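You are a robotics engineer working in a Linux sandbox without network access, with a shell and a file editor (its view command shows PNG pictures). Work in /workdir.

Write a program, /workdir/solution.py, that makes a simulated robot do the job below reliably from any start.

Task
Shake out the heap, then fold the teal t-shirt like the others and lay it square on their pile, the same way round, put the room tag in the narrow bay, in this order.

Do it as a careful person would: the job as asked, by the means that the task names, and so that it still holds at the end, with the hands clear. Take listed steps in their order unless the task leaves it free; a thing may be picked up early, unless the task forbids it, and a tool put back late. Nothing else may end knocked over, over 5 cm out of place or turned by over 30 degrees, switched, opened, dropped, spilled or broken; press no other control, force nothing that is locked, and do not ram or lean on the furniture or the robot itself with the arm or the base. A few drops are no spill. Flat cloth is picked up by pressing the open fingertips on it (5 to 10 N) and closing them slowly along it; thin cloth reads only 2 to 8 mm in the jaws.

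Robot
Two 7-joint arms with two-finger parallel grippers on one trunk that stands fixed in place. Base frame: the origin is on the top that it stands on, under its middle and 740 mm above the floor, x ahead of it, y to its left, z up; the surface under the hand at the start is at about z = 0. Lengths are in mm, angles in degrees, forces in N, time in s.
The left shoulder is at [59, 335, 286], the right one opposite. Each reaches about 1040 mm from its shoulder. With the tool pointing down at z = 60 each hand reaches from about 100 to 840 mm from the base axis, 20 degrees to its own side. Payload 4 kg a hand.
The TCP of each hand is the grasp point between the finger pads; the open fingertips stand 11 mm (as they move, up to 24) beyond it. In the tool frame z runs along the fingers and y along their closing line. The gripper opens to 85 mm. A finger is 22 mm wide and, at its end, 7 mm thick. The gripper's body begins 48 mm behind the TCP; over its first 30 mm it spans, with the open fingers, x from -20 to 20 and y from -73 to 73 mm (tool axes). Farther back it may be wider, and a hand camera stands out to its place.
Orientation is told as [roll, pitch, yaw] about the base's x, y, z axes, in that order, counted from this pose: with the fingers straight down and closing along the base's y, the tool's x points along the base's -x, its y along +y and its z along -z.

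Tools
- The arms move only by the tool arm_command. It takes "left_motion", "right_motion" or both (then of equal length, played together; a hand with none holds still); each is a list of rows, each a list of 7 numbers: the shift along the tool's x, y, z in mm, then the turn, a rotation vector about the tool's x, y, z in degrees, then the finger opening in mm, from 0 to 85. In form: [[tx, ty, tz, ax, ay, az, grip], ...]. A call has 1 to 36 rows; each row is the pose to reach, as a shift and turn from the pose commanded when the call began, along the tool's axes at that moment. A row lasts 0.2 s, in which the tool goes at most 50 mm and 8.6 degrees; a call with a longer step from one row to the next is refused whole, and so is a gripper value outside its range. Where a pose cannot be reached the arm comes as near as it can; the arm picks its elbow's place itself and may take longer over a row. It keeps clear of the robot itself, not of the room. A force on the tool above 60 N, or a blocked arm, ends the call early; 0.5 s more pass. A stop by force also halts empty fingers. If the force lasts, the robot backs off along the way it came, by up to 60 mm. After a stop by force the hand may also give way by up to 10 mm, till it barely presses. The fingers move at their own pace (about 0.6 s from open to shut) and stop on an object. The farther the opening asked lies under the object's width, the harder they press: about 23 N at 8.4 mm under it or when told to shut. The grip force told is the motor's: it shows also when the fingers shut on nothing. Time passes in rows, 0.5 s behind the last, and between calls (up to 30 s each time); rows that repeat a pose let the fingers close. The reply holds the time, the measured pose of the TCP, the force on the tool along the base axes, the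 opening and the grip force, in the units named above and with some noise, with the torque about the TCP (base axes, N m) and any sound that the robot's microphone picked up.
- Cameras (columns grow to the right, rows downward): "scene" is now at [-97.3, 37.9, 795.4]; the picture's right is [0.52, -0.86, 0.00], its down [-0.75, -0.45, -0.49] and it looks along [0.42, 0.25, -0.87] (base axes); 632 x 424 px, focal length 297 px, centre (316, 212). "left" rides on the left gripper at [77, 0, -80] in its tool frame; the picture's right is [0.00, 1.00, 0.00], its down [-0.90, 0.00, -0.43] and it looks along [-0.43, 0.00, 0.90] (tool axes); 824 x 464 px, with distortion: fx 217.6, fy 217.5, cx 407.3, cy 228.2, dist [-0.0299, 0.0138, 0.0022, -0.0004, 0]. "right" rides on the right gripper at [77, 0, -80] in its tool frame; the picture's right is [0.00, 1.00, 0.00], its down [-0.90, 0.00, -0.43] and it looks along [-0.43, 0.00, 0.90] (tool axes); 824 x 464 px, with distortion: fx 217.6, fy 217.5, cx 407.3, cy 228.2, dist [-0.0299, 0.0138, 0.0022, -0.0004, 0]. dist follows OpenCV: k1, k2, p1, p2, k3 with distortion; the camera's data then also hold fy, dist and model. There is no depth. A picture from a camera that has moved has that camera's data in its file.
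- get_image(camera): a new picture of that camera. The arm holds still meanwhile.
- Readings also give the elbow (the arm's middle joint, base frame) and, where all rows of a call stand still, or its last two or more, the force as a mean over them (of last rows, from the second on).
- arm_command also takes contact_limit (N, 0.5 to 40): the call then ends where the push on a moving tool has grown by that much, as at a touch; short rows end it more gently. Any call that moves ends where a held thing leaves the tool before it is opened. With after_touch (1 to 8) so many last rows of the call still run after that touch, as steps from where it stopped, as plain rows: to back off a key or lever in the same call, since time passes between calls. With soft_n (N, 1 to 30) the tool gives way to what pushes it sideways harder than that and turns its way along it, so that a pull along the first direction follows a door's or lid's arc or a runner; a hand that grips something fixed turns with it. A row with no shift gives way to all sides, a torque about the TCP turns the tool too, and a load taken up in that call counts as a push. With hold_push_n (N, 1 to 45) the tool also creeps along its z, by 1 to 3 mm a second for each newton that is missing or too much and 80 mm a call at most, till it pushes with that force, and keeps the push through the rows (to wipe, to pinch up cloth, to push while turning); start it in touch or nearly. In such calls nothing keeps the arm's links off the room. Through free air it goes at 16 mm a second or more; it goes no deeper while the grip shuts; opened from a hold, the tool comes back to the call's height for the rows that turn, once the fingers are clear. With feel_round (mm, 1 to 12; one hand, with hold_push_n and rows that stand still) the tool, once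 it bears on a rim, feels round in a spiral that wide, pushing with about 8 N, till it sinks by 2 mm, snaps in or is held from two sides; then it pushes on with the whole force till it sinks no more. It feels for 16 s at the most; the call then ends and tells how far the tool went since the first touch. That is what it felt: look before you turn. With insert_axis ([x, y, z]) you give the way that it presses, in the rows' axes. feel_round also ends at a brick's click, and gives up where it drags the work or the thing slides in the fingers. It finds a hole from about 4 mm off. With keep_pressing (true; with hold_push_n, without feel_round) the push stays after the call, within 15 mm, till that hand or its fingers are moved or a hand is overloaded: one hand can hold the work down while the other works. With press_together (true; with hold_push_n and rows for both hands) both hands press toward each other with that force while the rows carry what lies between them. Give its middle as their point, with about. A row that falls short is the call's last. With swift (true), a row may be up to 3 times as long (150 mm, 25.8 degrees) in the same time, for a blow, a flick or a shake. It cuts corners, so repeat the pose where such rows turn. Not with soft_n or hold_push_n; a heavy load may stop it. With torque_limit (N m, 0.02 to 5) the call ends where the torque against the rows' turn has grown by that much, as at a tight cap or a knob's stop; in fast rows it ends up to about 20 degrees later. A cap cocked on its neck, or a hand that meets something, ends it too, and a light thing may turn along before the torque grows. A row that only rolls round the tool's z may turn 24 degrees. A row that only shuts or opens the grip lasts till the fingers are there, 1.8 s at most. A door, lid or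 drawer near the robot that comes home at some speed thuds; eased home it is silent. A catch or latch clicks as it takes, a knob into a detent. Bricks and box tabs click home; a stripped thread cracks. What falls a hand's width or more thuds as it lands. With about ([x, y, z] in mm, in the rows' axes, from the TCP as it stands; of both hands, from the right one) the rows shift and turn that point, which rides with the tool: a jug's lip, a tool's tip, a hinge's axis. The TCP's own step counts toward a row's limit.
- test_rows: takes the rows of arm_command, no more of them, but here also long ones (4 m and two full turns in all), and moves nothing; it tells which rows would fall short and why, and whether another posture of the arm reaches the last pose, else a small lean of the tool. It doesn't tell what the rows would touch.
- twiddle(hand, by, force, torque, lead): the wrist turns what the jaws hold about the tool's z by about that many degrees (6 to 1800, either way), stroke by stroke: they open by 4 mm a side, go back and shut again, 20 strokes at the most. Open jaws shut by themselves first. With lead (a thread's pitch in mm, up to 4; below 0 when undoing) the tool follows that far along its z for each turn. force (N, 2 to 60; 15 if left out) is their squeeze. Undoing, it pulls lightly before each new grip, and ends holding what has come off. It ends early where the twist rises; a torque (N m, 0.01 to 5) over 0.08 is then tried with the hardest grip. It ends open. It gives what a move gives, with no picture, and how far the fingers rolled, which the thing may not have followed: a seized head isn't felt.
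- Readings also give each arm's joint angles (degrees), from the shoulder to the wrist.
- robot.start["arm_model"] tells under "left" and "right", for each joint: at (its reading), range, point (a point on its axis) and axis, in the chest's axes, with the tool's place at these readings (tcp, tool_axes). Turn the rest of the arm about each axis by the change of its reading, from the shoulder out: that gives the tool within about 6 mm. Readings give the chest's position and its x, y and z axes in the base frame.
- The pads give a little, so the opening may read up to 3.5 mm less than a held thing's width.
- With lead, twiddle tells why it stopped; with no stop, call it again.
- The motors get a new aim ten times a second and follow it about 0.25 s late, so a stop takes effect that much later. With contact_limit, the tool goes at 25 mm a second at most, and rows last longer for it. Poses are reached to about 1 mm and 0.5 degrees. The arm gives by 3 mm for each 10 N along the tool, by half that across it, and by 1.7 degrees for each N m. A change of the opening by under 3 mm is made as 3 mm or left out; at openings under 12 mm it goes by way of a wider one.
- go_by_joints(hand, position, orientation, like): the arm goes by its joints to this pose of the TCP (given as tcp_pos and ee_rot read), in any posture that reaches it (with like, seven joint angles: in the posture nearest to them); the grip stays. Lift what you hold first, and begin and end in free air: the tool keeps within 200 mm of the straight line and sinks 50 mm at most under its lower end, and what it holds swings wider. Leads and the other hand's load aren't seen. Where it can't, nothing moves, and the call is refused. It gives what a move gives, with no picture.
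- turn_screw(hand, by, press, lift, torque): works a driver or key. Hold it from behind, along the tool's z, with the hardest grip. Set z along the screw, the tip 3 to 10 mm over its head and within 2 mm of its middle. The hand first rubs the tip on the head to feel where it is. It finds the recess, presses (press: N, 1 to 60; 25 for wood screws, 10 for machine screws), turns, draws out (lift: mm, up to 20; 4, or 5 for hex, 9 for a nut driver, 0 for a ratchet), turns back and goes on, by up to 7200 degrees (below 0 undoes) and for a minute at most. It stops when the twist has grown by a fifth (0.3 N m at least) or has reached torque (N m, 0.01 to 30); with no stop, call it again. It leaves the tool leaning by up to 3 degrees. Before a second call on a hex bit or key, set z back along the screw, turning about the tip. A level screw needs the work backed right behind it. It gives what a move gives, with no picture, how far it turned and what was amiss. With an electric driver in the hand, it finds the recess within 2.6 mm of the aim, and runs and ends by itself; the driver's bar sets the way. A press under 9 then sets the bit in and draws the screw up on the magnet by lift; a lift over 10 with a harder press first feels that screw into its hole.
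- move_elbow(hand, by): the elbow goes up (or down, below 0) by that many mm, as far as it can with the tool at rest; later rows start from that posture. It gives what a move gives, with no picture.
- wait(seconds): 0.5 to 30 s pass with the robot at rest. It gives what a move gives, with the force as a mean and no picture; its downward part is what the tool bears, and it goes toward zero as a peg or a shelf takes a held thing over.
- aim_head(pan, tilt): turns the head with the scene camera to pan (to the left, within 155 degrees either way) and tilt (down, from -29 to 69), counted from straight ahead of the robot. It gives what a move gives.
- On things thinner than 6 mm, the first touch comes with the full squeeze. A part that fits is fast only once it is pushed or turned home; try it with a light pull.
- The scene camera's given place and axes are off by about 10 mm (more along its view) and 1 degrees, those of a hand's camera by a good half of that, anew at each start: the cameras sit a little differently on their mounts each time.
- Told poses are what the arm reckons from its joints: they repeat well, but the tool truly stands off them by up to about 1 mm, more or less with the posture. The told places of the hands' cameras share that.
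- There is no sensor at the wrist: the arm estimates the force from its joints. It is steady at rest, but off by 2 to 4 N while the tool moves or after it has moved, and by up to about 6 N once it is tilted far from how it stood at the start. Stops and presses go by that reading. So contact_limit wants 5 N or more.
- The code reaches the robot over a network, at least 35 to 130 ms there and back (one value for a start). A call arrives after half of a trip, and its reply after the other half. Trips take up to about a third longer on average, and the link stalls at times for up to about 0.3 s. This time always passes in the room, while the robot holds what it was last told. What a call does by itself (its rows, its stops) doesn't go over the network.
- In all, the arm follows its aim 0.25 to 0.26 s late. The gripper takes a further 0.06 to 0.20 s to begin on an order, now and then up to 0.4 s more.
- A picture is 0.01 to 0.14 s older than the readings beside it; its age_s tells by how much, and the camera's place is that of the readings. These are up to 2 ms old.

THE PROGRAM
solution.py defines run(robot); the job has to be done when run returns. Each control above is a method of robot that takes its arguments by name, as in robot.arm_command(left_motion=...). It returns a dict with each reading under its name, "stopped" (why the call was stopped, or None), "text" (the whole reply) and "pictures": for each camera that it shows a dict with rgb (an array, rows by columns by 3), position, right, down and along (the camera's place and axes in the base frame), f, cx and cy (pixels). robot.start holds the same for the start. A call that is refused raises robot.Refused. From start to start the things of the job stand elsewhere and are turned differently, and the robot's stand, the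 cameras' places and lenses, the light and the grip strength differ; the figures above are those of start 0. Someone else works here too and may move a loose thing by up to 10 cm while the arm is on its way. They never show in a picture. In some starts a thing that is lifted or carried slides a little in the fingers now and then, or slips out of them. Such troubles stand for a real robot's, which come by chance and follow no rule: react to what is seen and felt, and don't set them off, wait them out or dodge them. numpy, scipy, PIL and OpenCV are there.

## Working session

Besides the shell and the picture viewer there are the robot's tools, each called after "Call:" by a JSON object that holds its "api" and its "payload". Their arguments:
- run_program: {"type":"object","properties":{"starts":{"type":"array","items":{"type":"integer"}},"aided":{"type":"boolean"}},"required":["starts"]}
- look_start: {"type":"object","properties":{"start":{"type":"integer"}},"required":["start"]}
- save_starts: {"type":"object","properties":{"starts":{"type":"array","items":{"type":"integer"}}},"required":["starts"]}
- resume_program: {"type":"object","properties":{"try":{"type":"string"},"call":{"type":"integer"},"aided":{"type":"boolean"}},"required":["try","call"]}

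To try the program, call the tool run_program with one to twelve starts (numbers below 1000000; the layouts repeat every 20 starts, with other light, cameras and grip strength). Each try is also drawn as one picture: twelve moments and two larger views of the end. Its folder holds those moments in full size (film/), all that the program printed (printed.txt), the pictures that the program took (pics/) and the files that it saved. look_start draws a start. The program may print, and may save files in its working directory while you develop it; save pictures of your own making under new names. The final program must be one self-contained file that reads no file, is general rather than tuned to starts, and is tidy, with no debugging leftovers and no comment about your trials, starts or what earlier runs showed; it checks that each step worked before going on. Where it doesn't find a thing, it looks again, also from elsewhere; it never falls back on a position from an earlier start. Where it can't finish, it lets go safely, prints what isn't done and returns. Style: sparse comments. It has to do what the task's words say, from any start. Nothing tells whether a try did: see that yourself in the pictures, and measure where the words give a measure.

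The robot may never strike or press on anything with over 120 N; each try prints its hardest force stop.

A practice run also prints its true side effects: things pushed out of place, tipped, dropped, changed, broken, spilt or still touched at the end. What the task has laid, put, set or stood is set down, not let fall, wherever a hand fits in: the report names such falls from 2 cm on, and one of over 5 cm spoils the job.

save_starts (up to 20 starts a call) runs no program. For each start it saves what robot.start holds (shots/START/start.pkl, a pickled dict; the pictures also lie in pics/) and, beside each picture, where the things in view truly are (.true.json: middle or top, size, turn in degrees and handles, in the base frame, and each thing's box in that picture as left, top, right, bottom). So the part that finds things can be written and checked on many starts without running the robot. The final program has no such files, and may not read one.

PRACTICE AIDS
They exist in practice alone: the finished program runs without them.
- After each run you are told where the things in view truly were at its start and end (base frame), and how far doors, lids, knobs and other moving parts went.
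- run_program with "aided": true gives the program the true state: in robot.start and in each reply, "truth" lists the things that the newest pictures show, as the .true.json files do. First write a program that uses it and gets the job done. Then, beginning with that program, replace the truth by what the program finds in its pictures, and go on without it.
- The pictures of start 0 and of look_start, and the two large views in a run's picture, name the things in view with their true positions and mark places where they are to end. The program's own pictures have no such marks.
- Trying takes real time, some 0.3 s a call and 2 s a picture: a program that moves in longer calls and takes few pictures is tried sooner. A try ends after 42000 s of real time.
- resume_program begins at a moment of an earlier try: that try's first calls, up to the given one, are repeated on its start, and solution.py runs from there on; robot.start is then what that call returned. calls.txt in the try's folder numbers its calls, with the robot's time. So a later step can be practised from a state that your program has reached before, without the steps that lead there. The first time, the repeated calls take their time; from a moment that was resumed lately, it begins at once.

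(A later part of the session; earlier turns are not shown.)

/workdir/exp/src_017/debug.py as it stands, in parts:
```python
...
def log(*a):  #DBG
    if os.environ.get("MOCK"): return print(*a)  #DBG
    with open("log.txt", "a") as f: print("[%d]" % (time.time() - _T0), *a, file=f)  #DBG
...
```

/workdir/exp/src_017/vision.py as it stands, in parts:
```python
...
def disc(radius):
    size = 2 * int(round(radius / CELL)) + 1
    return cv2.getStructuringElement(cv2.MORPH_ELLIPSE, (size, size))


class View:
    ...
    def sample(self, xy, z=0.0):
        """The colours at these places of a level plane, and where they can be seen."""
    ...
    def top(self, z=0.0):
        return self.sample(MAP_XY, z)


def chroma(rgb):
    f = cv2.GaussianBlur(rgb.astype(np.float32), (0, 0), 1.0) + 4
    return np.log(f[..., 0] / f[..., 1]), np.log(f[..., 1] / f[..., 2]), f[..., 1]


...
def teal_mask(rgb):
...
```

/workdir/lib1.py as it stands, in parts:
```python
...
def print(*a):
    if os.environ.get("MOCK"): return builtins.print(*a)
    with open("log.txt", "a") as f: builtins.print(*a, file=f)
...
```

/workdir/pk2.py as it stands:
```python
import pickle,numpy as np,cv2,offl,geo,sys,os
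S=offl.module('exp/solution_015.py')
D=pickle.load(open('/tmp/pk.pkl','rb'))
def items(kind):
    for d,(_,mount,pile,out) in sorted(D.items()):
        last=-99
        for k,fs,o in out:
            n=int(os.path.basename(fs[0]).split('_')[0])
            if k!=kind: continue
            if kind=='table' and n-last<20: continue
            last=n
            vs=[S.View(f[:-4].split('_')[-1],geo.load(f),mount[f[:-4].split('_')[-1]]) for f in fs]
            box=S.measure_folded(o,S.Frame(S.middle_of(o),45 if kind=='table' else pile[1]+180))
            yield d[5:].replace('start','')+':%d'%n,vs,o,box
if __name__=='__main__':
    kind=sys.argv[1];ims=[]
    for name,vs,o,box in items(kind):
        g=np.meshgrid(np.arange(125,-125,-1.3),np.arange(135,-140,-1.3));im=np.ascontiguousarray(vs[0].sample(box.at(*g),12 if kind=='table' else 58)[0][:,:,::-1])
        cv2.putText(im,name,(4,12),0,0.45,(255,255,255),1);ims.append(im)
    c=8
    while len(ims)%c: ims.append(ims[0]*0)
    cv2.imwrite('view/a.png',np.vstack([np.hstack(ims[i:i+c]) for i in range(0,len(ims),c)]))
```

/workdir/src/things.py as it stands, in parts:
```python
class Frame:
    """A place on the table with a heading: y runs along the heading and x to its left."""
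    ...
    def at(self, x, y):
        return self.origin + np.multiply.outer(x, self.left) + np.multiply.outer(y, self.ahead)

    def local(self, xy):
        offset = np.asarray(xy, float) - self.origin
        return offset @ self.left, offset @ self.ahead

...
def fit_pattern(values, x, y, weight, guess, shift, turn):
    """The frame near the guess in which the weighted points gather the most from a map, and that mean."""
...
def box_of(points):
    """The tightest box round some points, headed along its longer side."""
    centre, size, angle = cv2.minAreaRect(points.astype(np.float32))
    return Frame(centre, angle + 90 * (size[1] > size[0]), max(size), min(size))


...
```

View /workdir/view/a.png

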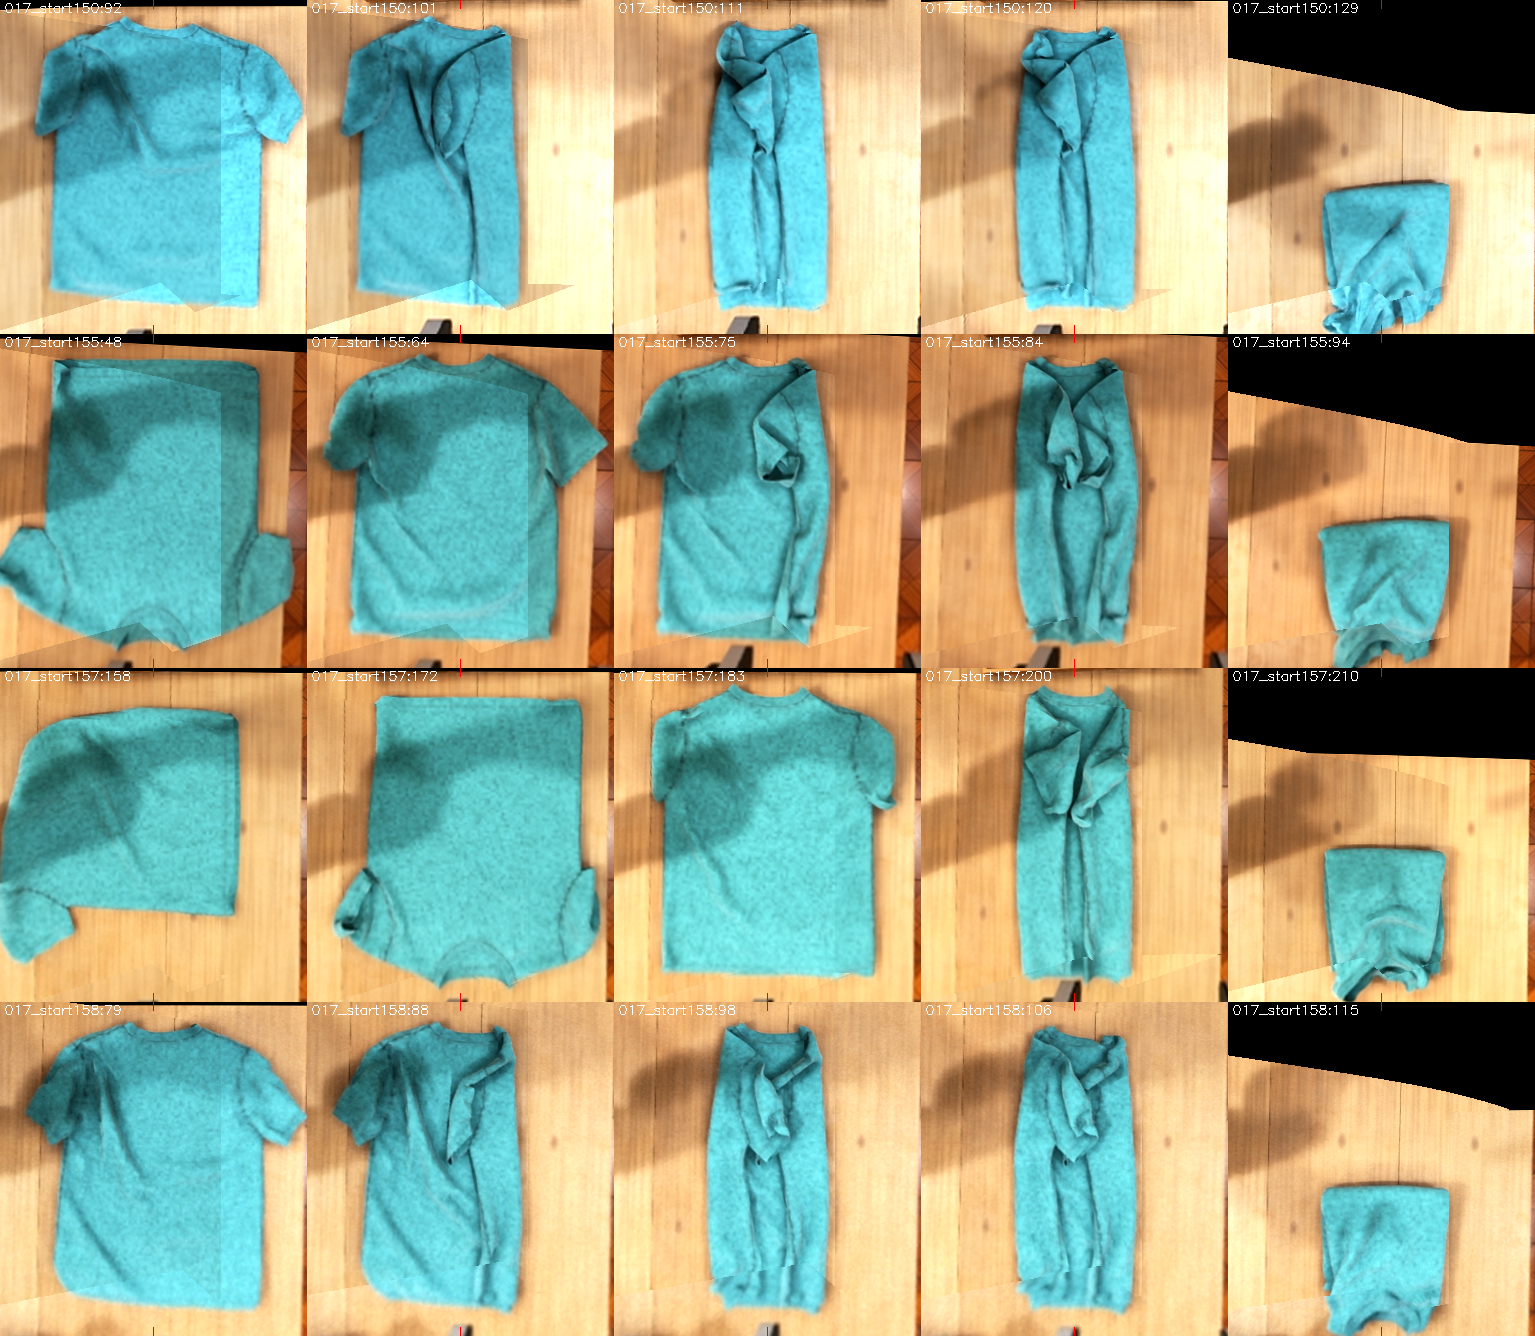

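```bash
cd /workdir && cat > pk8.py <<'E'
import pk2,numpy as np,cv2,sys
S=pk2.S
def collar(views,box,z):
    best=[]
    for v in views:
        rgb,seen=v.top(z)
        light=np.log(S.chroma(rgb)[2])
        inside=cv2.erode((S.teal_mask(rgb)&seen).astype(np.uint8),S.disc(6))
        valley=np.clip(cv2.GaussianBlur(light,(0,0),3)-light,-0.05,0.05)*inside
        t=np.linspace(-0.85,0.85,35)
        x,y=58*t,52*(1-abs(t)**2.3)
        f,s=S.fit_pattern(valley,x,y,np.ones(35),S.Frame(box.at(0,15-box.length/2),box.angle),(48,24),12)
        best.append((s,f))
    return best
if __name__=='__main__':
  kind=sys.argv[1];ims=[];z=12 if kind=='table' else 58
  for name,vs,o,box in pk2.items(kind):
    x,y=box.local(o);mid=(abs(x)<60)&(y>y.mean());sl=np.degrees(np.polyfit(x[mid],y[mid],1)[0])
    sh=[y[(s*x>35)].min() for s in (1,-1)]
    bb=S.box_of(o);hull=cv2.contourArea(cv2.convexHull(o.astype(np.float32)))
    c=collar(vs,box,z);s,f=max(c,key=lambda a:a[0])
    print('%-12s'%name,'L %3.0f W %3.0f Wmax %3.0f'%(box.length,box.width,np.ptp(x)),'slant %5.1f'%sl,'sh %4.0f'%(sh[0]-sh[1]),'fill %.2f'%(cv2.contourArea(o.astype(np.float32))/box.length/np.ptp(x)),'hull %.2f'%(hull/bb.length/bb.width),'collar',*['%4.0f (%.3f)'%(box.local(g.at(0,30))[0],t) for t,g in c],'ang %.0f'%(f.angle-box.angle))
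    g=np.meshgrid(np.arange(125,-125,-1.3),np.arange(135,-140,-1.3));im=np.ascontiguousarray(vs[-1].sample(box.at(*g),z)[0][:,:,::-1])
    t=np.linspace(-0.85,0.85,9)
    for p in f.at(58*t,52*(1-abs(t)**2.3)):
        a,b=box.local(p);cv2.circle(im,(int((125-a)/1.3),int((135-b)/1.3)),1,(0,0,255),-1)
    cv2.putText(im,name,(4,12),0,0.45,(255,255,255),1);ims.append(im)
  c=8
  while len(ims)%c: ims.append(ims[0]*0)
  cv2.imwrite('view/%s.png'%kind,np.vstack([np.hstack(ims[i:i+c]) for i in range(0,len(ims),c)]))
E
(python pk8.py table > /tmp/tab.txt &  python pk8.py pile > /tmp/pile.txt; wait); cat /tmp/tab.txt; echo; cat /tmp/pile.txt
```

```text
012_14:92    L 225 W 166 Wmax 183 slant   1.3 sh   -3 fill 0.85 hull 0.93 collar   15 (0.026)   31 (0.030) ang 4
012_18:92    L 219 W 174 Wmax 179 slant   0.7 sh    5 fill 0.88 hull 0.93 collar   10 (0.015)   10 (0.024) ang 4
012_4:91     L 237 W 169 Wmax 184 slant   1.4 sh  -12 fill 0.83 hull 0.88 collar   -2 (0.008)   -3 (0.027) ang 4
012_4:258    L 232 W 174 Wmax 179 slant  -1.8 sh   -7 fill 0.88 hull 0.93 collar  -29 (0.009)    3 (0.026) ang -0
012_5:92     L 245 W 168 Wmax 179 slant  -3.9 sh  -12 fill 0.83 hull 0.88 collar   41 (0.003)   -5 (0.023) ang -2
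012_6:92     L 230 W 174 Wmax 179 slant  -2.1 sh  -24 fill 0.85 hull 0.91 collar  -18 (0.015)   -9 (0.024) ang -12
012_7:94     L 216 W 172 Wmax 180 slant  -2.2 sh   -1 fill 0.89 hull 0.95 collar    4 (0.021)   20 (0.027) ang -4
012_8:110    L 215 W 181 Wmax 185 slant  -0.0 sh   -3 fill 0.92 hull 0.96 collar    1 (0.016)    8 (0.022) ang -8
012_9:118    L 224 W 176 Wmax 184 slant  -0.1 sh   -7 fill 0.88 hull 0.93 collar   -4 (0.021)    1 (0.024) ang -10
013_0:92     L 228 W 164 Wmax 172 slant  -0.6 sh   -8 fill 0.88 hull 0.94 collar   21 (0.005)   18 (0.024) ang 6
013_10:122   L 220 W 175 Wmax 181 slant  -0.7 sh   -7 fill 0.89 hull 0.94 collar   11 (0.011)    2 (0.024) ang -5
013_11:95    L 228 W 184 Wmax 197 slant  -3.6 sh  -17 fill 0.84 hull 0.90 collar   24 (0.013)   -1 (0.024) ang -11
013_13:95    L 222 W 179 Wmax 184 slant  -1.9 sh   -8 fill 0.90 hull 0.94 collar   -9 (0.018)   -2 (0.034) ang -5
013_15:94    L 220 W 172 Wmax 182 slant   0.2 sh   -1 fill 0.87 hull 0.93 collar   -4 (0.015)    6 (0.029) ang 2
013_16:106   L 225 W 176 Wmax 179 slant   0.9 sh  -11 fill 0.90 hull 0.94 collar  -20 (0.008)   -5 (0.031) ang -5
013_7:148    L 236 W 171 Wmax 183 slant   2.7 sh  -16 fill 0.84 hull 0.89 collar  -28 (0.009)    1 (0.029) ang -7
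014_21:96    L 216 W 172 Wmax 175 slant  -3.4 sh   -4 fill 0.91 hull 0.95 collar  -36 (0.016)  -22 (0.022) ang -12
014_22:112   L 227 W 173 Wmax 178 slant   0.7 sh   -3 fill 0.87 hull 0.93 collar  -11 (0.027)    9 (0.032) ang -12
014_23:94    L 223 W 176 Wmax 180 slant   0.9 sh   -1 fill 0.90 hull 0.95 collar    9 (0.013)    4 (0.023) ang -8
014_24:92    L 240 W 180 Wmax 187 slant  -1.3 sh   -6 fill 0.87 hull 0.91 collar  -11 (0.005)  -27 (0.019) ang 6
014_25:94    L 219 W 183 Wmax 191 slant  -0.3 sh   -8 fill 0.86 hull 0.90 collar  -28 (0.013)   -1 (0.031) ang 8
014_26:92    L 214 W 172 Wmax 177 slant  -3.3 sh   -6 fill 0.89 hull 0.94 collar    5 (0.022)   18 (0.016) ang 0
014_27:123   L 228 W 179 Wmax 194 slant   0.7 sh   -5 fill 0.83 hull 0.93 collar  -28 (0.013)   20 (0.020) ang -13
014_28:92    L 225 W 175 Wmax 181 slant   1.2 sh   -1 fill 0.91 hull 0.95 collar   18 (0.025)    9 (0.028) ang -8
014_37:109   L 228 W 172 Wmax 179 slant   1.0 sh  -15 fill 0.86 hull 0.90 collar  -10 (0.010)   -3 (0.020) ang -6
015_140:108  L 230 W 183 Wmax 198 slant  -1.2 sh    1 fill 0.84 hull 0.90 collar   20 (0.015)   17 (0.016) ang -11
015_142:104  L 221 W 176 Wmax 184 slant  -2.6 sh  -15 fill 0.86 hull 0.92 collar  -36 (0.029)  -28 (0.029) ang -4
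015_143:129  L 213 W 169 Wmax 180 slant  -0.1 sh  -14 fill 0.86 hull 0.91 collar  -32 (0.013)  -11 (0.036) ang -9
015_144:108  L 228 W 178 Wmax 187 slant  -1.3 sh  -13 fill 0.85 hull 0.88 collar    6 (0.018)   -3 (0.026) ang -5
015_145:96   L 225 W 189 Wmax 202 slant  -3.6 sh  -19 fill 0.82 hull 0.88 collar  -19 (0.014)  -15 (0.023) ang 8
015_146:136  L 244 W 187 Wmax 205 slant  -6.0 sh  -28 fill 0.76 hull 0.86 collar    8 (0.006)  -27 (0.025) ang 8
015_147:96   L 216 W 181 Wmax 189 slant  -4.8 sh   -2 fill 0.89 hull 0.93 collar    9 (0.016)   12 (0.030) ang 13
015_148:867  L 227 W 178 Wmax 187 slant  -0.1 sh    1 fill 0.89 hull 0.93 collar   -9 (0.018)   -1 (0.037) ang 1
015_149:109  L 226 W 181 Wmax 199 slant  -4.6 sh  -16 fill 0.78 hull 0.83 collar    3 (0.011)  -33 (0.016) ang 13
017_150:129  L 243 W 176 Wmax 184 slant  -7.9 sh  -31 fill 0.81 hull 0.88 collar  -44 (0.021)  -31 (0.022) ang 11
017_151:95   L 230 W 164 Wmax 176 slant  -1.6 sh  -16 fill 0.83 hull 0.88 collar  -30 (0.009)  -17 (0.033) ang -6
017_152:146  L 226 W 190 Wmax 200 slant  -1.4 sh   -1 fill 0.87 hull 0.90 collar  -24 (0.011)   -6 (0.019) ang -12
017_153:93   L 221 W 178 Wmax 184 slant   1.0 sh  -11 fill 0.88 hull 0.93 collar   10 (0.009)   -7 (0.036) ang -2
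017_154:109  L 226 W 173 Wmax 182 slant   1.5 sh  -17 fill 0.85 hull 0.88 collar  -31 (0.009)    2 (0.040) ang 0
017_155:94   L 233 W 167 Wmax 189 slant  -8.0 sh  -23 fill 0.76 hull 0.85 collar  -22 (0.015)  -16 (0.024) ang 13
017_156:94   L 227 W 188 Wmax 201 slant  -0.6 sh  -17 fill 0.84 hull 0.88 collar   17 (0.010)  -10 (0.023) ang -1
017_157:210  L 225 W 170 Wmax 179 slant   5.8 sh   -7 fill 0.85 hull 0.91 collar   -9 (0.022)   12 (0.031) ang 12
017_158:115  L 227 W 178 Wmax 185 slant  -0.4 sh   -6 fill 0.87 hull 0.93 collar   20 (0.008)  -15 (0.021) ang -13
017_159:195  L 223 W 175 Wmax 185 slant  -3.7 sh   -9 fill 0.86 hull 0.91 collar  -13 (0.009)  -19 (0.022) ang -9

012_14:115   L 229 W 184 Wmax 198 slant  -4.2 sh   -0 fill 0.86 hull 0.90 collar    2 (0.028) ang 10
012_18:114   L 227 W 188 Wmax 194 slant  -1.0 sh    2 fill 0.91 hull 0.95 collar   -4 (0.021) ang 9
012_4:115    L 232 W 196 Wmax 203 slant  -1.4 sh   -8 fill 0.89 hull 0.94 collar  -13 (0.027) ang -2
012_4:279    L 231 W 193 Wmax 199 slant  -1.5 sh   -3 fill 0.91 hull 0.95 collar    7 (0.021) ang 4
012_5:113    L 243 W 185 Wmax 192 slant  -2.3 sh   -9 fill 0.88 hull 0.94 collar  -13 (0.037) ang -2
012_5:128    L 241 W 193 Wmax 203 slant  -2.0 sh   -7 fill 0.87 hull 0.92 collar  -14 (0.032) ang -8
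012_6:116    L 228 W 190 Wmax 205 slant  -3.3 sh  -15 fill 0.84 hull 0.90 collar  -21 (0.022) ang -4
012_7:118    L 223 W 188 Wmax 194 slant   0.1 sh    2 fill 0.91 hull 0.96 collar    2 (0.023) ang 6
012_8:133    L 221 W 194 Wmax 202 slant  -3.1 sh  -11 fill 0.87 hull 0.92 collar  -16 (0.020) ang -12
012_9:139    L 224 W 186 Wmax 191 slant   0.8 sh    0 fill 0.92 hull 0.96 collar   -8 (0.019) ang -4
013_0:114    L 229 W 188 Wmax 199 slant  -1.8 sh   -5 fill 0.90 hull 0.93 collar  -18 (0.027) ang -9
013_10:143   L 223 W 198 Wmax 219 slant   2.9 sh   -4 fill 0.84 hull 0.90 collar    1 (0.028) ang -9
013_11:119   L 222 W 195 Wmax 201 slant  -3.2 sh  -14 fill 0.89 hull 0.94 collar  -22 (0.030) ang 1
013_13:119   L 222 W 196 Wmax 203 slant   0.3 sh   -2 fill 0.92 hull 0.95 collar   -8 (0.032) ang -11
013_15:115   L 225 W 184 Wmax 190 slant   0.5 sh   -5 fill 0.90 hull 0.95 collar   -6 (0.026) ang -1
013_16:129   L 225 W 195 Wmax 207 slant   2.1 sh   -9 fill 0.86 hull 0.90 collar  -14 (0.026) ang -4
013_7:169    L 232 W 196 Wmax 206 slant  -2.4 sh   -3 fill 0.88 hull 0.92 collar   -8 (0.030) ang -6
014_21:117   L 224 W 186 Wmax 193 slant  -1.7 sh   -9 fill 0.88 hull 0.94 collar  -17 (0.029) ang -3
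014_22:135   L 229 W 180 Wmax 189 slant   1.5 sh    5 fill 0.89 hull 0.95 collar   32 (0.020) ang 2
014_23:116   L 226 W 195 Wmax 202 slant  -0.9 sh   -2 fill 0.91 hull 0.94 collar   -9 (0.028) ang 1
014_24:116   L 238 W 206 Wmax 211 slant  -1.1 sh   -6 fill 0.90 hull 0.93 collar  -19 (0.029) ang -12
014_25:117   L 222 W 191 Wmax 202 slant  -2.8 sh   -7 fill 0.86 hull 0.93 collar  -12 (0.031) ang -8
014_26:116   L 218 W 190 Wmax 204 slant  -1.6 sh    0 fill 0.89 hull 0.93 collar   -1 (0.021) ang 12
014_27:145   L 233 W 200 Wmax 208 slant  -4.6 sh    0 fill 0.88 hull 0.93 collar   -3 (0.028) ang -11
014_28:116   L 227 W 194 Wmax 202 slant  -0.5 sh   -2 fill 0.91 hull 0.95 collar    7 (0.024) ang 10
014_37:130   L 226 W 189 Wmax 195 slant   0.7 sh   -5 fill 0.90 hull 0.95 collar  -16 (0.028) ang -10
015_140:130  L 229 W 198 Wmax 208 slant   0.0 sh    1 fill 0.91 hull 0.96 collar   -0 (0.035) ang -10
015_142:125  L 224 W 189 Wmax 195 slant   2.7 sh   -5 fill 0.89 hull 0.93 collar  -14 (0.038) ang 3
015_143:152  L 221 W 192 Wmax 197 slant   1.1 sh   -2 fill 0.91 hull 0.96 collar  -16 (0.030) ang -13
015_144:130  L 231 W 205 Wmax 209 slant  -2.8 sh   -3 fill 0.89 hull 0.94 collar   -4 (0.028) ang -10
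015_145:117  L 227 W 203 Wmax 207 slant  -2.1 sh  -13 fill 0.90 hull 0.94 collar  -23 (0.030) ang 4
015_146:159  L 223 W 196 Wmax 203 slant   1.8 sh   -2 fill 0.90 hull 0.95 collar  -12 (0.028) ang -10
015_147:120  L 223 W 201 Wmax 212 slant  -1.7 sh   -9 fill 0.86 hull 0.89 collar  -25 (0.026) ang -4
015_148:887  L 217 W 189 Wmax 193 slant  -1.7 sh    0 fill 0.91 hull 0.95 collar  -20 (0.022) ang -10
015_149:131  L 232 W 198 Wmax 204 slant   0.9 sh   -1 fill 0.90 hull 0.95 collar  -12 (0.029) ang -8
017_150:149  L 247 W 199 Wmax 214 slant  -7.4 sh  -24 fill 0.83 hull 0.92 collar  -36 (0.019) ang 11
017_151:118  L 225 W 183 Wmax 187 slant  -2.5 sh   -7 fill 0.89 hull 0.94 collar   -9 (0.026) ang -12
017_152:167  L 233 W 206 Wmax 211 slant   3.0 sh    6 fill 0.88 hull 0.94 collar   -7 (0.023) ang -13
017_153:117  L 226 W 187 Wmax 191 slant   2.2 sh   -2 fill 0.92 hull 0.96 collar   -4 (0.034) ang -3
017_153:138  L 226 W 186 Wmax 190 slant   2.2 sh   -3 fill 0.93 hull 0.96 collar   -9 (0.034) ang -11
017_153:140  L 225 W 188 Wmax 191 slant   0.5 sh   -7 fill 0.93 hull 0.97 collar    9 (0.033) ang 13
017_154:132  L 224 W 191 Wmax 199 slant  -0.8 sh   -3 fill 0.89 hull 0.94 collar   -6 (0.034) ang -12
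017_155:114  L 248 W 191 Wmax 204 slant  -7.1 sh  -22 fill 0.81 hull 0.93 collar  -31 (0.024) ang -2
017_156:116  L 227 W 210 Wmax 214 slant  -0.8 sh   -3 fill 0.91 hull 0.96 collar   -5 (0.028) ang -12
017_157:229  L 221 W 185 Wmax 191 slant   2.3 sh    2 fill 0.89 hull 0.94 collar   -0 (0.025) ang -10
017_158:136  L 226 W 189 Wmax 195 slant   0.5 sh    0 fill 0.92 hull 0.96 collar  -28 (0.029) ang 7
017_159:213  L 228 W 192 Wmax 196 slant   1.7 sh    1 fill 0.89 hull 0.95 collar   -8 (0.025) ang -11
```

View /workdir/view/table.png

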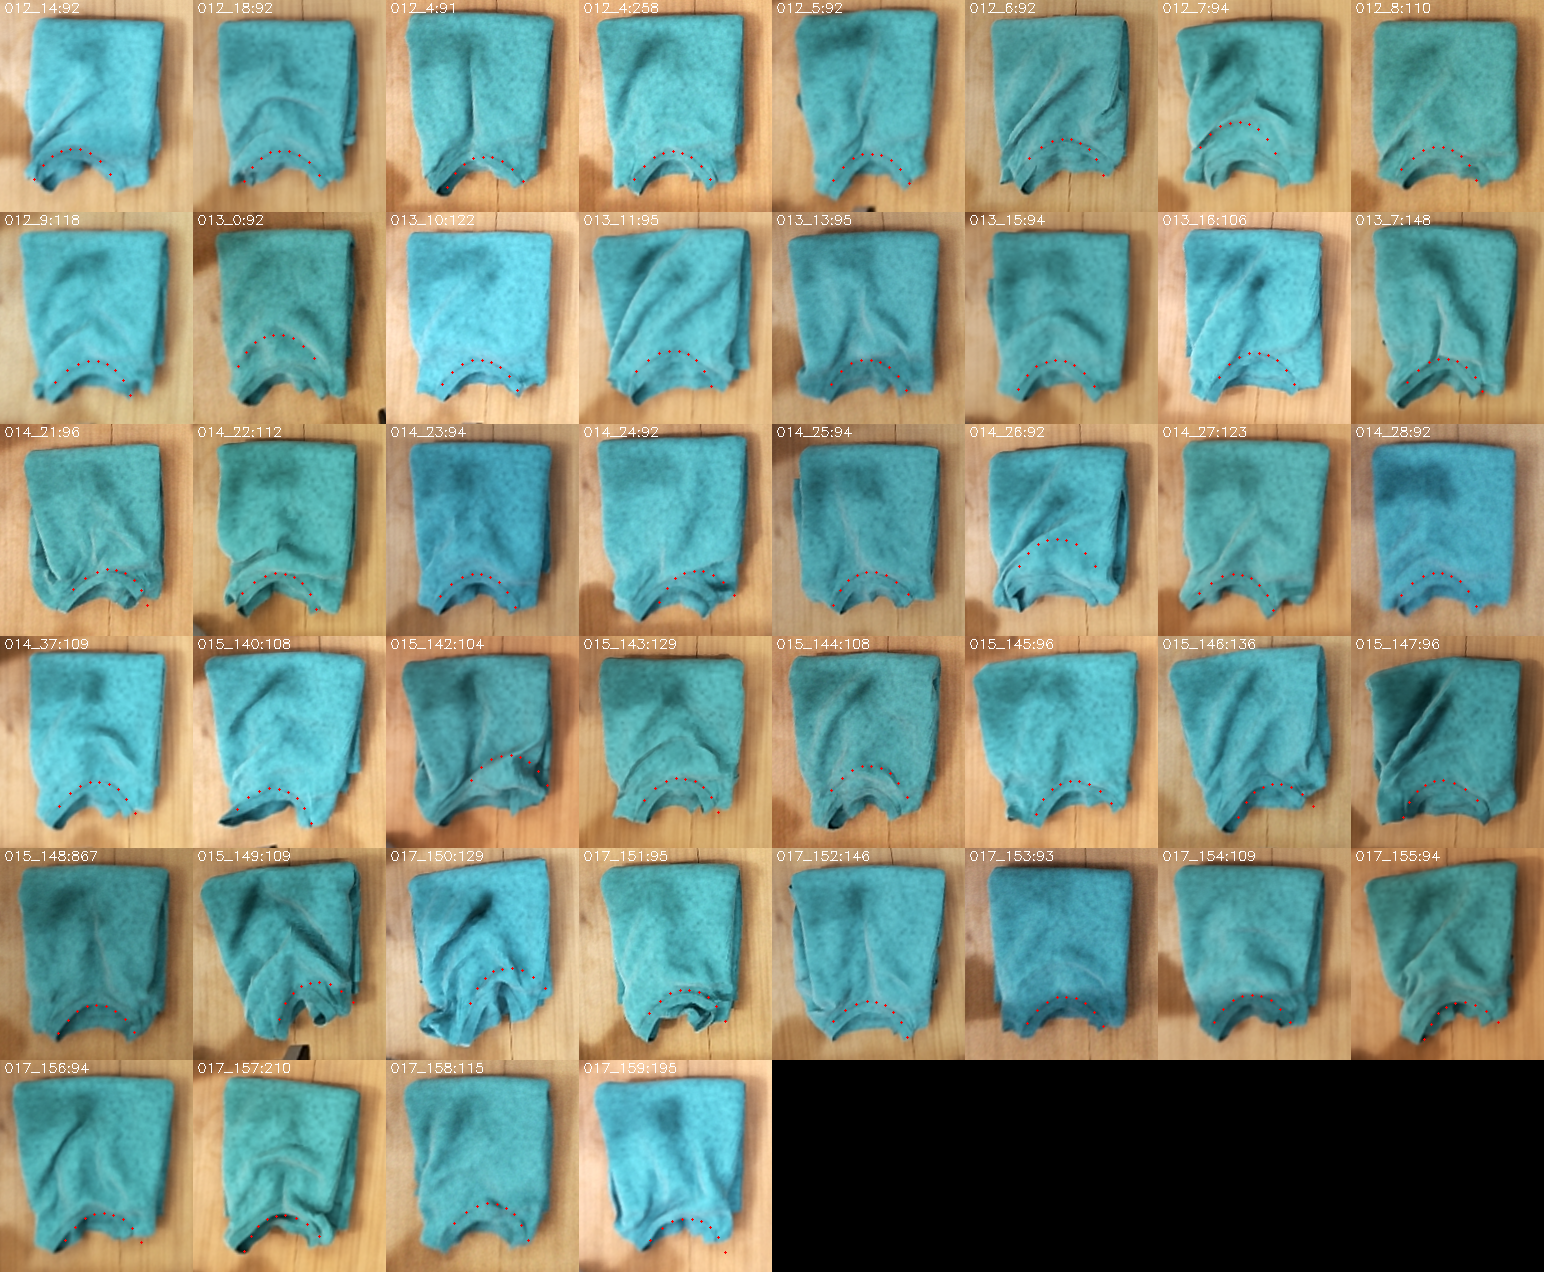

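```bash
cd /workdir && diff <(python - <<'E'
s=''.join(open(f'src/{p}.py').read() for p in('motion','debug','vision','things','job'))
print(''.join(l for l in s.splitlines(True) if '#DBG' not in l),end='')
E
) exp/solution_015.py | head -220; for n in 015_start146 015_start149 ; do sed -n 1,200p runs/$n/calls.txt | tail -3; done
```

```text
331,340d330
< def yellow_mask(rgb, seen):
<     red, yellow, light = chroma(rgb)
<     wood = wood_mask(rgb, seen) > 0
<     if not wood.any():
<         return wood
<     red, yellow = red - np.median(red[wood]), yellow - np.median(yellow[wood])
<     mask = seen & (yellow > 0.3) & (red < 0.02) & (red > -0.4) & (light > 0.6 * np.median(light[wood]))
<     return cv2.morphologyEx(mask.astype(np.uint8), cv2.MORPH_OPEN, disc(3)) > 0
< 
< 
377,383c367,369
< def sharpest_tip(outline, tried):
<     """The outline's sharpest tip, other than those at the places tried."""
<     score = 0.5 * distance(outline, middle_of(outline)) - 999 * sum(distance(outline, place) < 70 for place in tried)
<     for k in (15, 30):
<         before, after = outline - np.roll(outline, k, 0), np.roll(outline, -k, 0) - outline
<         score += np.sign((left_of(before.T).T * after).sum(1)) * distance(before, after) / 2
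<     return outline[score.argmax()]
---
> def sharpest_tip(outline):
>     bulge = [distance(outline, (np.roll(outline, k, 0) + np.roll(outline, -k, 0)) / 2) for k in (15, 30)]
>     return outline[(sum(bulge) + 0.5 * distance(outline, middle_of(outline))).argmax()]
527c513,519
<     outline = outline_of(yellow_mask(rgb, seen), 25000)
---
>     red, yellow, light = chroma(rgb)
>     wood = wood_mask(rgb, seen) > 0
>     if not wood.any():
>         return None
>     red, yellow = red - np.median(red[wood]), yellow - np.median(yellow[wood])
>     mask = seen & (yellow > 0.3) & (red < 0.02) & (red > -0.4) & (light > 0.6 * np.median(light[wood]))
>     outline = outline_of(cv2.morphologyEx(mask.astype(np.uint8), cv2.MORPH_OPEN, disc(3)), 25000)
537c529
<     light = np.log(chroma(rgb)[2])
---
>     light = np.log(light)
546,555d537
< def follow_pile(view, pile):
<     """Where a known pile is now, in a view in which the teal shirt hides a part of it."""
<     rgb, seen = view.top(PILE_TOP - 8)
<     values = (2.0 * yellow_mask(rgb, seen) - 1) * (seen & ~teal_mask(rgb))
<     rings = [evenly(Frame((0, 0), 90, pile.length + grow, pile.width + grow).corners(), 14) for grow in (-16, 16)]
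<     weight = np.repeat([1.0, -1.0], [len(ring) for ring in rings])
<     found, score = fit_pattern(values, *np.vstack(rings).T, weight, pile, (120, 120), 6)
<     return found if score > 0.42 and distance(found.origin, pile.origin) > 18 else pile
< 
< 
638c620
< def find_neck(outline, shirt, matched):
---
> def find_neck(outline, shirt):
641c623
<     if not len(near) or matched < 530:
---
>     if not len(near):
652,653c634
<     neck = Frame((origin.real, origin.imag), np.angle(turn[i], True))
<     close = matched > 580 and collar_gap(outline, shirt) < 22
---
>     neck, close = Frame((origin.real, origin.imag), np.angle(turn[i], True)), collar_gap(outline, shirt) < 22
701,709d681
< def creased_area(view, box, z):
<     """How much of a folded shirt's top, short of the collar, lies in the shade of creases and steps."""
<     x, y = np.meshgrid(np.arange(-130, 130, CELL), np.arange(-150, 150, CELL))
<     rgb, seen = view.sample(box.at(x, y), z)
<     shade = cv2.morphologyEx(np.log(chroma(rgb)[2]), cv2.MORPH_BLACKHAT, disc(9))
<     top = seen & (abs(x) < box.width / 2 - 20) & (abs(y - 25) < box.length / 2 - 45)
<     return (shade[top] > 0.3).sum() * CELL ** 2
< 
< 
718,719d689
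< ACROSS = 105.0  # the easiest heading from the right hand to the left one
< PATIENCE = 1400.0
754c724
<     return np.linalg.norm(line) > 205 and abs(wrap(heading(line) - ACROSS)) < 90
---
>     return np.linalg.norm(line) > 205 and abs(wrap(heading(line) - 90)) < 78
760c730
<     holds = dict(zip(HANDS, sorted(ends, key=lambda i: -outline[i] @ direction(ACROSS))))
---
>     holds = dict(zip(HANDS, sorted(ends, key=lambda i: -outline[i, 1])))
776,777c746
<         self.shaken, self.back_up = False, None
<         self.lays, self.missed, self.tried = [], [], []
---
>         self.shaken, self.back_up, self.lays, self.missed = False, None, [], []
876,880c845
<         try:
<             arms.reach({h: [p + 85 * UP] for h, p in poses.items()})
<         except Setback as setback:
<             self.missed += centres.values()
<             raise Miss(setback) from None
---
>         arms.reach({h: [p + 85 * UP] for h, p in poses.items()})
988c953
<         self.heap, self.back_up, self.lays, self.tried = self.work.at(0, -230), None, [], [outline[i]]
---
>         self.heap, self.back_up, self.lays = self.work.at(0, -230), None, []
1003,1004d967
<         if distance(outline[i], arms.xy("left")) < 240:
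<             raise Setback("the shirt does not unfold")
1011d973
<         self.tried += map(arms.xy, HANDS)
1023,1024c985
<         on_table = outline + np.outer(np.maximum(18 - self.table.local(outline)[0], 0), self.table.left)
<         self.pinch({h: Pinch(on_table[i] - 27 * outward, outward, 36) for h, i in holds.items()},
---
>         self.pinch({h: Pinch(outline[i] - 27 * outward, outward, 36) for h, i in holds.items()},
1061c1022
<         self.shake_out(sharpest_tip(outline, self.tried))
---
>         self.shake_out(sharpest_tip(outline))
1066c1027
<         while self.arms.reading["t"] < PATIENCE:
---
>         for _ in range(14):
1073c1034
<                     self.shake_out(sharpest_tip(outline, self.tried))
---
>                     self.shake_out(sharpest_tip(outline))
1076c1037
<                 neck = find_neck(outline, shirt, matched)
---
>                 neck = find_neck(outline, shirt) if matched > 580 else None
1081,1082c1042,1043
<                     shoulders = min(shoulder_gap(outline, shirt), shoulder_gap(outline, neck))
<                     if "hem" in self.lays and hem_gap(outline, shirt) < 25 and shoulders < 14 or len(self.lays) > 5:
---
>                     whole = "hem" in self.lays and hem_gap(outline, shirt) < 25 and shoulder_gap(outline, shirt) < 14
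>                     if whole or len(self.lays) > 5:
1103c1064
<         crease, way = self.pile.width / 2 - 8, side * shirt.left
---
>         crease, way = self.pile.width / 2 - 5, side * shirt.left
1113,1114c1074,1075
<             across = {h: max(2 * (x - 29 - crease) + 10 * (h == "right"), 30) for h, (x, y) in edges.items()}
<             back = {"left": way + 0.1 * shirt.ahead, "right": way}  # the slant draws the shoulder in
---
>             across = {h: max(2 * (x - 29 - crease) + 16 * (h == "right"), 30) for h, (x, y) in edges.items()}
>             back = {"left": way + 0.15 * shirt.ahead, "right": way}  # the slant draws the shoulder in
1139c1100
<     def measure_package(self, frame, outline, view, floor):
---
>     def measure_package(self, frame, outline, growth=0):
1142d1102
<         growth, creases = (0, 450) if floor else (14, 850)  # drawing it onto the pile widens and smooths it
1145,1146d1104
<         if creased_area(view, package, floor + 11) > creases:
<             raise Setback("the folded shirt is not smooth")
1181,1182c1139,1142
<         self.pile = follow_pile(self.eyes.view("left"), self.pile)
<         goal = Frame(self.pile.origin, self.pile.angle + 180)
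---
>         pile = next(filter(None, (find_pile(self.eyes.view(camera)) for camera in Eyes.CAMERAS)), None)
>         if pile is not None and distance(pile.origin, self.pile.origin) > 15:
>             angle = self.pile.angle + wrap(pile.angle - self.pile.angle, 180)
>             self.pile, goal = Frame(pile.origin, angle, pile.length, pile.width), Frame(pile.origin, angle + 180)
1195,1196c1155,1156
<                 outline, views = self.survey(frame.origin, 12, 260)
<                 package = self.measure_package(frame, outline, views[0], floor)
---
>                 outline, _ = self.survey(frame.origin, 12, 260)
>                 package = self.measure_package(frame, outline, growth=14)
1212c1172
<             package = self.measure_package(Frame(pile.origin, pile.angle + 180), outline, views[0], floor)
---
>             package = self.measure_package(Frame(pile.origin, pile.angle + 180), outline)
1283,1284c1243
<         tag = self.seek("room tag", find_tag, [self.eyes.view("scene")], self.tag and self.tag.origin)
<         self.tag = tag = self.tag if self.tag and distance(tag.origin, self.tag.origin) < 60 else tag
---
>         self.tag = tag = self.seek("room tag", find_tag, [self.eyes.view("scene")], self.tag and self.tag.origin)
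1329c1288
<         job.see_through(job.do_shirt, 6, "folding the shirt and laying it on the pile")
---
>         job.see_through(job.do_shirt, 4, "folding the shirt and laying it on the pile")
144 300.9 s arm_command
145 301.0 s get_image
146 304.9 s arm_command
142 288.9 s arm_command
143 289.1 s get_image
144 292.2 s arm_command
```

```bash
cd /workdir && for n in 150 155; do grep -n -A22 "PACKAGE" runs/017_start$n/log.txt | cut -c1-230 | head -24; echo; done; grep -n "" runs/017_start155/calls.txt | sed -n 82,118p | cut -c1-60 | paste - - -
```

```text
106:[3975] PACKAGE [237.  31.] 42.7 243 175 x -91.0 94.0 full 0.85 creased 488.25
107-[3985] MOVE 7 {'swift': True} t=223.5 miss 3 r [330, -558, 288, -90, -6, 5] w 50.4 F [0.6, -0.3, -1.2] q[-55,14,-19,90,4,84,126] 
108-[3993] MOVE 6 {'swift': True} t=227.0 miss 1 l [562, 394, 271, -172, 0, 0] w 84.8 F [0.0, 1.0, -1.1] q[-5,28,3,72,-1,80,1] 
109-[3995] ENDS [0.0097 0.0027]
110-[3995] PILE [587. 398.] 138.6 221 183
111-[4004] MOVE 7 {'swift': True} t=230.7 miss 4 l [256, 150, 97, -47, -6, -8] w 44.5 F [-0.9, 0.5, 0.2] q[89,46,95,136,-56,73,-92] r [372, 50, 97, -48, -13, -1] w 44.5 F [2.4, 0.0, -1.9] q[25,48,-37,80,18,68,71] 
112-[4011] ELBOW left 122 233.5 [61.7, 16.3, 39.4, 135.3, -32.7, 39.6, -129.1]
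113-[4014] ELBOW right 27 235.1 [37.7, 43.4, -12.2, 80.8, -0.9, 65.9, 85.6]
114-[4045] MOVE 3  t=237.1 miss 1 l [256, 149, 12, -47, -7, -8] w 44.5 F [-1.1, 0.7, -0.4] q[44,31,19,140,-58,23,-104] r [370, 54, 12, -47, -14, 0] w 44.5 F [0.5, -0.7, -0.2] q[38,51,-12,84,0,56,86] 
115-[4118] MOVE 8 {'hold_push_n': 7} t=239.4 miss 7 l [241, 133, 7, -47, -6, -8] w 7.2 F [2.9, 2.5, 7.0] q[46,31,15,141,-63,20,-104] r [353, 40, 6, -47, -13, 0] w 8.1 F [2.6, 1.1, 4.9] q[37,49,-13,90,0,50,86] 
116-[4269] MOVE 23  t=244.9 miss 5 l [520, 554, 291, -131, -9, 6] w 6.0 F [-1.8, 0.0, 0.1] q[-5,35,33,61,-9,93,-16] r [435, 433, 287, -131, 9, 34] w 7.2 F [-0.6, 0.0, -0.5] q[60,57,-2,25,-7,64,-11] 
117-[4275] PILE AGAIN [ 5. -1.] 0.5 0.54
118-[4372] MOVE 14  t=249.0 miss 2 l [698, 397, 60, -131, -9, 5] w 6.4 F [-0.7, 1.4, 2.9] q[4,67,26,38,-18,87,-37] r [614, 274, 61, -131, 6, 20] w 7.5 F [0.3, -0.2, -0.3] q[42,72,-4,26,-8,63,8] 
119-[4407] MOVE 5  t=251.4 miss 2 l [712, 385, 123, -131, -8, 5] w 40.0 F [0.2, 0.7, 0.3] q[3,66,26,26,-18,97,-40] r [630, 261, 123, -131, 7, 22] w 40.4 F [-0.9, -0.8, -0.9] q[41,69,-4,23,-8,68,9] 
120-[4410] MOVE 2  t=252.7 miss 1 l [713, 384, 201, -132, -4, 5] w 40.0 F [-1.2, 0.0, -1.1] q[3,59,26,26,-17,100,-39] r [630, 260, 201, -131, 10, 24] w 40.4 F [1.5, -0.2, -1.3] q[41,62,-4,25,-7,69,8] 
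121-[4420] MOVE 11 {'swift': True} t=257.1 miss 2 r [332, -559, 289, -90, -6, 5] w 40.4 F [0.5, -2.5, -1.6] q[-37,13,4,91,-1,84,131] 
122-[4426] MOVE 4 {'swift': True} t=259.6 miss 2 l [564, 393, 280, -173, 0, 0] w 40.0 F [0.2, 0.6, -0.9] q[-11,28,-6,70,3,82,-3] 
123:[4427] PACKAGE [586. 394.] 318.3 248 199 x -110.0 103.0 full 0.89 creased 42.75
124-[4427] FINAL beyond (left right collar fold) [18.  5.  8. 11.] box [ 3. -1.] -0.2
125-[4432] MOVE 2 {'swift': True} t=261.7 miss 1 r [329, -560, 290, -90, -6, 5] w 40.4 F [2.4, -1.1, -1.7] q[-37,13,4,91,-1,84,132] 
126-[4437] MOVE 3 {'swift': True} t=263.8 miss 3 l [659, 314, 272, -182, 0, 0] w 40.0 F [0.7, -1.4, -0.2] q[-1,43,-8,46,5,91,-2] 
127-[4439] BAY [696. 292.] 136.6 0.092
128-[4449] MOVE 9 {'swift': True} t=267.8 miss 1 l [143, -179, 170, -236, 0, 0] w 40.0 F [-0.7, 0.1, -1.4] q[65,36,-27,81,17,67,-38] 
129-[4454] MOVE 1 {'swift': True} t=270.0 miss 2 l [139, -178, 115, -236, 0, 0] w 85.2 F [-1.3, -0.6, -0.7] q[65,40,-27,86,20,59,-40] 

75:[3007] PACKAGE [255.   5.] 44.4 232 165 x -91.0 98.0 full 0.87 creased 45.0
76-[3017] MOVE 7 {'swift': True} t=153.6 miss 1 r [329, -560, 290, -90, -6, 5] w 51.1 F [2.0, 1.2, 0.0] q[-72,17,-42,90,10,85,119] 
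77-[3024] MOVE 6 {'swift': True} t=156.3 miss 2 l [570, 385, 270, -174, 0, 0] w 85.2 F [-2.0, 0.0, -0.4] q[-25,33,-34,69,18,83,-13] 
78-[3025] ENDS [0.0115 0.004 ]
79-[3025] PILE [596. 383.] 143.0 220 182
80-[3033] MOVE 7 {'swift': True} t=160.1 miss 5 l [270, 123, 95, -45, -3, -10] w 44.4 F [0.4, -1.2, -0.2] q[68,18,43,135,-40,37,-127] r [380, 26, 99, -45, -9, -5] w 45.1 F [0.8, 0.0, -0.5] q[21,50,-46,82,30,72,64] 
81-[3037] ELBOW right 43 162.0 [36.6, 42.4, -15.8, 82.4, 7.4, 66.4, 81.8]
82-[3070] MOVE 3  t=164.0 miss 1 l [270, 122, 13, -46, -3, -11] w 44.4 F [-1.9, -1.2, 0.4] q[42,30,12,140,-67,19,-100] r [384, 28, 11, -45, -9, -5] w 45.1 F [1.1, 0.4, 0.4] q[37,50,-14,86,9,55,81] 
83-[3167] MOVE 8 {'hold_push_n': 7} t=166.7 miss 3 l [254, 106, 10, -45, -3, -11] w 6.8 F [0.3, 1.1, 5.2] q[44,31,9,140,-71,17,-100] r [369, 14, 9, -46, -9, -4] w 7.6 F [3.1, 1.6, 5.8] q[37,48,-15,91,9,52,80] 
84-[3374] MOVE 23  t=172.1 miss 6 l [523, 529, 282, -127, -12, 2] w 6.0 F [-2.8, -3.1, -0.1] q[-9,37,24,57,-7,97,-24] r [443, 405, 277, -127, 6, 31] w 6.8 F [2.0, 2.0, 0.0] q[57,57,-7,25,-4,69,-6] 
85-[3381] PILE AGAIN [1. 1.] -1.0 0.65
86-[3546] MOVE 13  t=175.9 miss 2 l [704, 394, 62, -127, -11, 2] w 6.5 F [-2.9, 0.1, 5.4] q[-1,71,20,25,-15,96,-45] r [629, 265, 60, -127, 8, 21] w 6.8 F [0.8, 1.2, 2.4] q[41,72,-7,26,-4,62,12] 
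87-[3625] MOVE 5  t=178.3 miss 3 l [719, 381, 123, -127, -6, 2] w 40.4 F [0.7, 1.7, -0.8] q[1,65,19,28,-14,95,-45] r [645, 253, 121, -127, 9, 22] w 40.0 F [1.3, -0.7, 0.2] q[39,69,-7,24,-4,67,13] 
88-[3628] MOVE 2  t=179.4 miss 2 l [719, 382, 200, -127, -2, 3] w 40.4 F [-1.6, 0.0, 0.2] q[1,59,20,26,-14,98,-45] r [644, 253, 200, -127, 12, 24] w 40.0 F [0.3, -1.2, -0.9] q[39,62,-7,25,-4,68,12] 
89-[3639] MOVE 11 {'swift': True} t=183.8 miss 2 r [330, -559, 289, -90, -6, 5] w 40.0 F [1.4, 0.4, -0.1] q[-41,13,-1,91,0,84,130] 
90-[3644] MOVE 4 {'swift': True} t=185.5 miss 1 l [570, 381, 280, -175, 0, 0] w 40.4 F [1.6, -1.7, 0.1] q[-15,30,-17,69,8,82,-6] 
91:[3645] PACKAGE [596. 381.] 321.1 249 191 x -104.0 102.0 full 0.86 creased 0.0
92-[3645] FINAL beyond (left right collar fold) [8. 2. 7. 9.] box [ 1. -1.] -2.0
93-[3650] MOVE 2 {'swift': True} t=187.5 miss 2 r [328, -560, 290, -90, -6, 5] w 40.0 F [1.0, -0.3, -0.4] q[-42,13,-1,91,0,84,130] 
94-[3655] MOVE 3 {'swift': True} t=189.6 miss 1 l [674, 307, 271, -182, 0, 0] w 40.4 F [-1.4, -2.0, 0.3] q[-3,47,-16,39,12,95,-5] 
95-[3657] BAY [714. 287.] 141.0 0.088
96-[3667] MOVE 9 {'swift': True} t=192.8 miss 4 l [138, -196, 172, -227, 0, 0] w 40.4 F [0.4, -0.5, -1.3] q[64,40,-33,77,22,70,-51] 
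97-[3672] MOVE 1 {'swift': True} t=194.9 miss 1 l [142, -198, 116, -227, 0, 0] w 85.2 F [-1.3, -0.4, 1.0] q[64,43,-31,82,23,62,-52] 
98-[3675] TAG (array([ 141.5, -199.3]), 43, 72, 31)

82:82 172.1 s arm_command	83:83 172.2 s get_image	84:84 175.9 s arm_command
85:85 178.3 s arm_command	86:86 179.4 s arm_command	87:87 183.8 s arm_command
88:88 185.5 s arm_command	89:89 185.6 s get_image	90:90 187.5 s arm_command
91:91 189.6 s arm_command	92:92 189.7 s get_image	93:93 189.9 s get_image
94:94 192.8 s arm_command	95:95 194.9 s arm_command	96:96 195.0 s get_image
97:97 196.1 s arm_command	98:98 197.8 s arm_command	99:99 199.0 s arm_command
100:100 202.3 s arm_command	101:101 204.3 s arm_command	102:102 205.2 s arm_command
103:103 206.7 s arm_command	104:104 210.2 s arm_command	105:105 212.0 s arm_command
106:106 212.1 s get_image	107:107 215.1 s arm_command	
```

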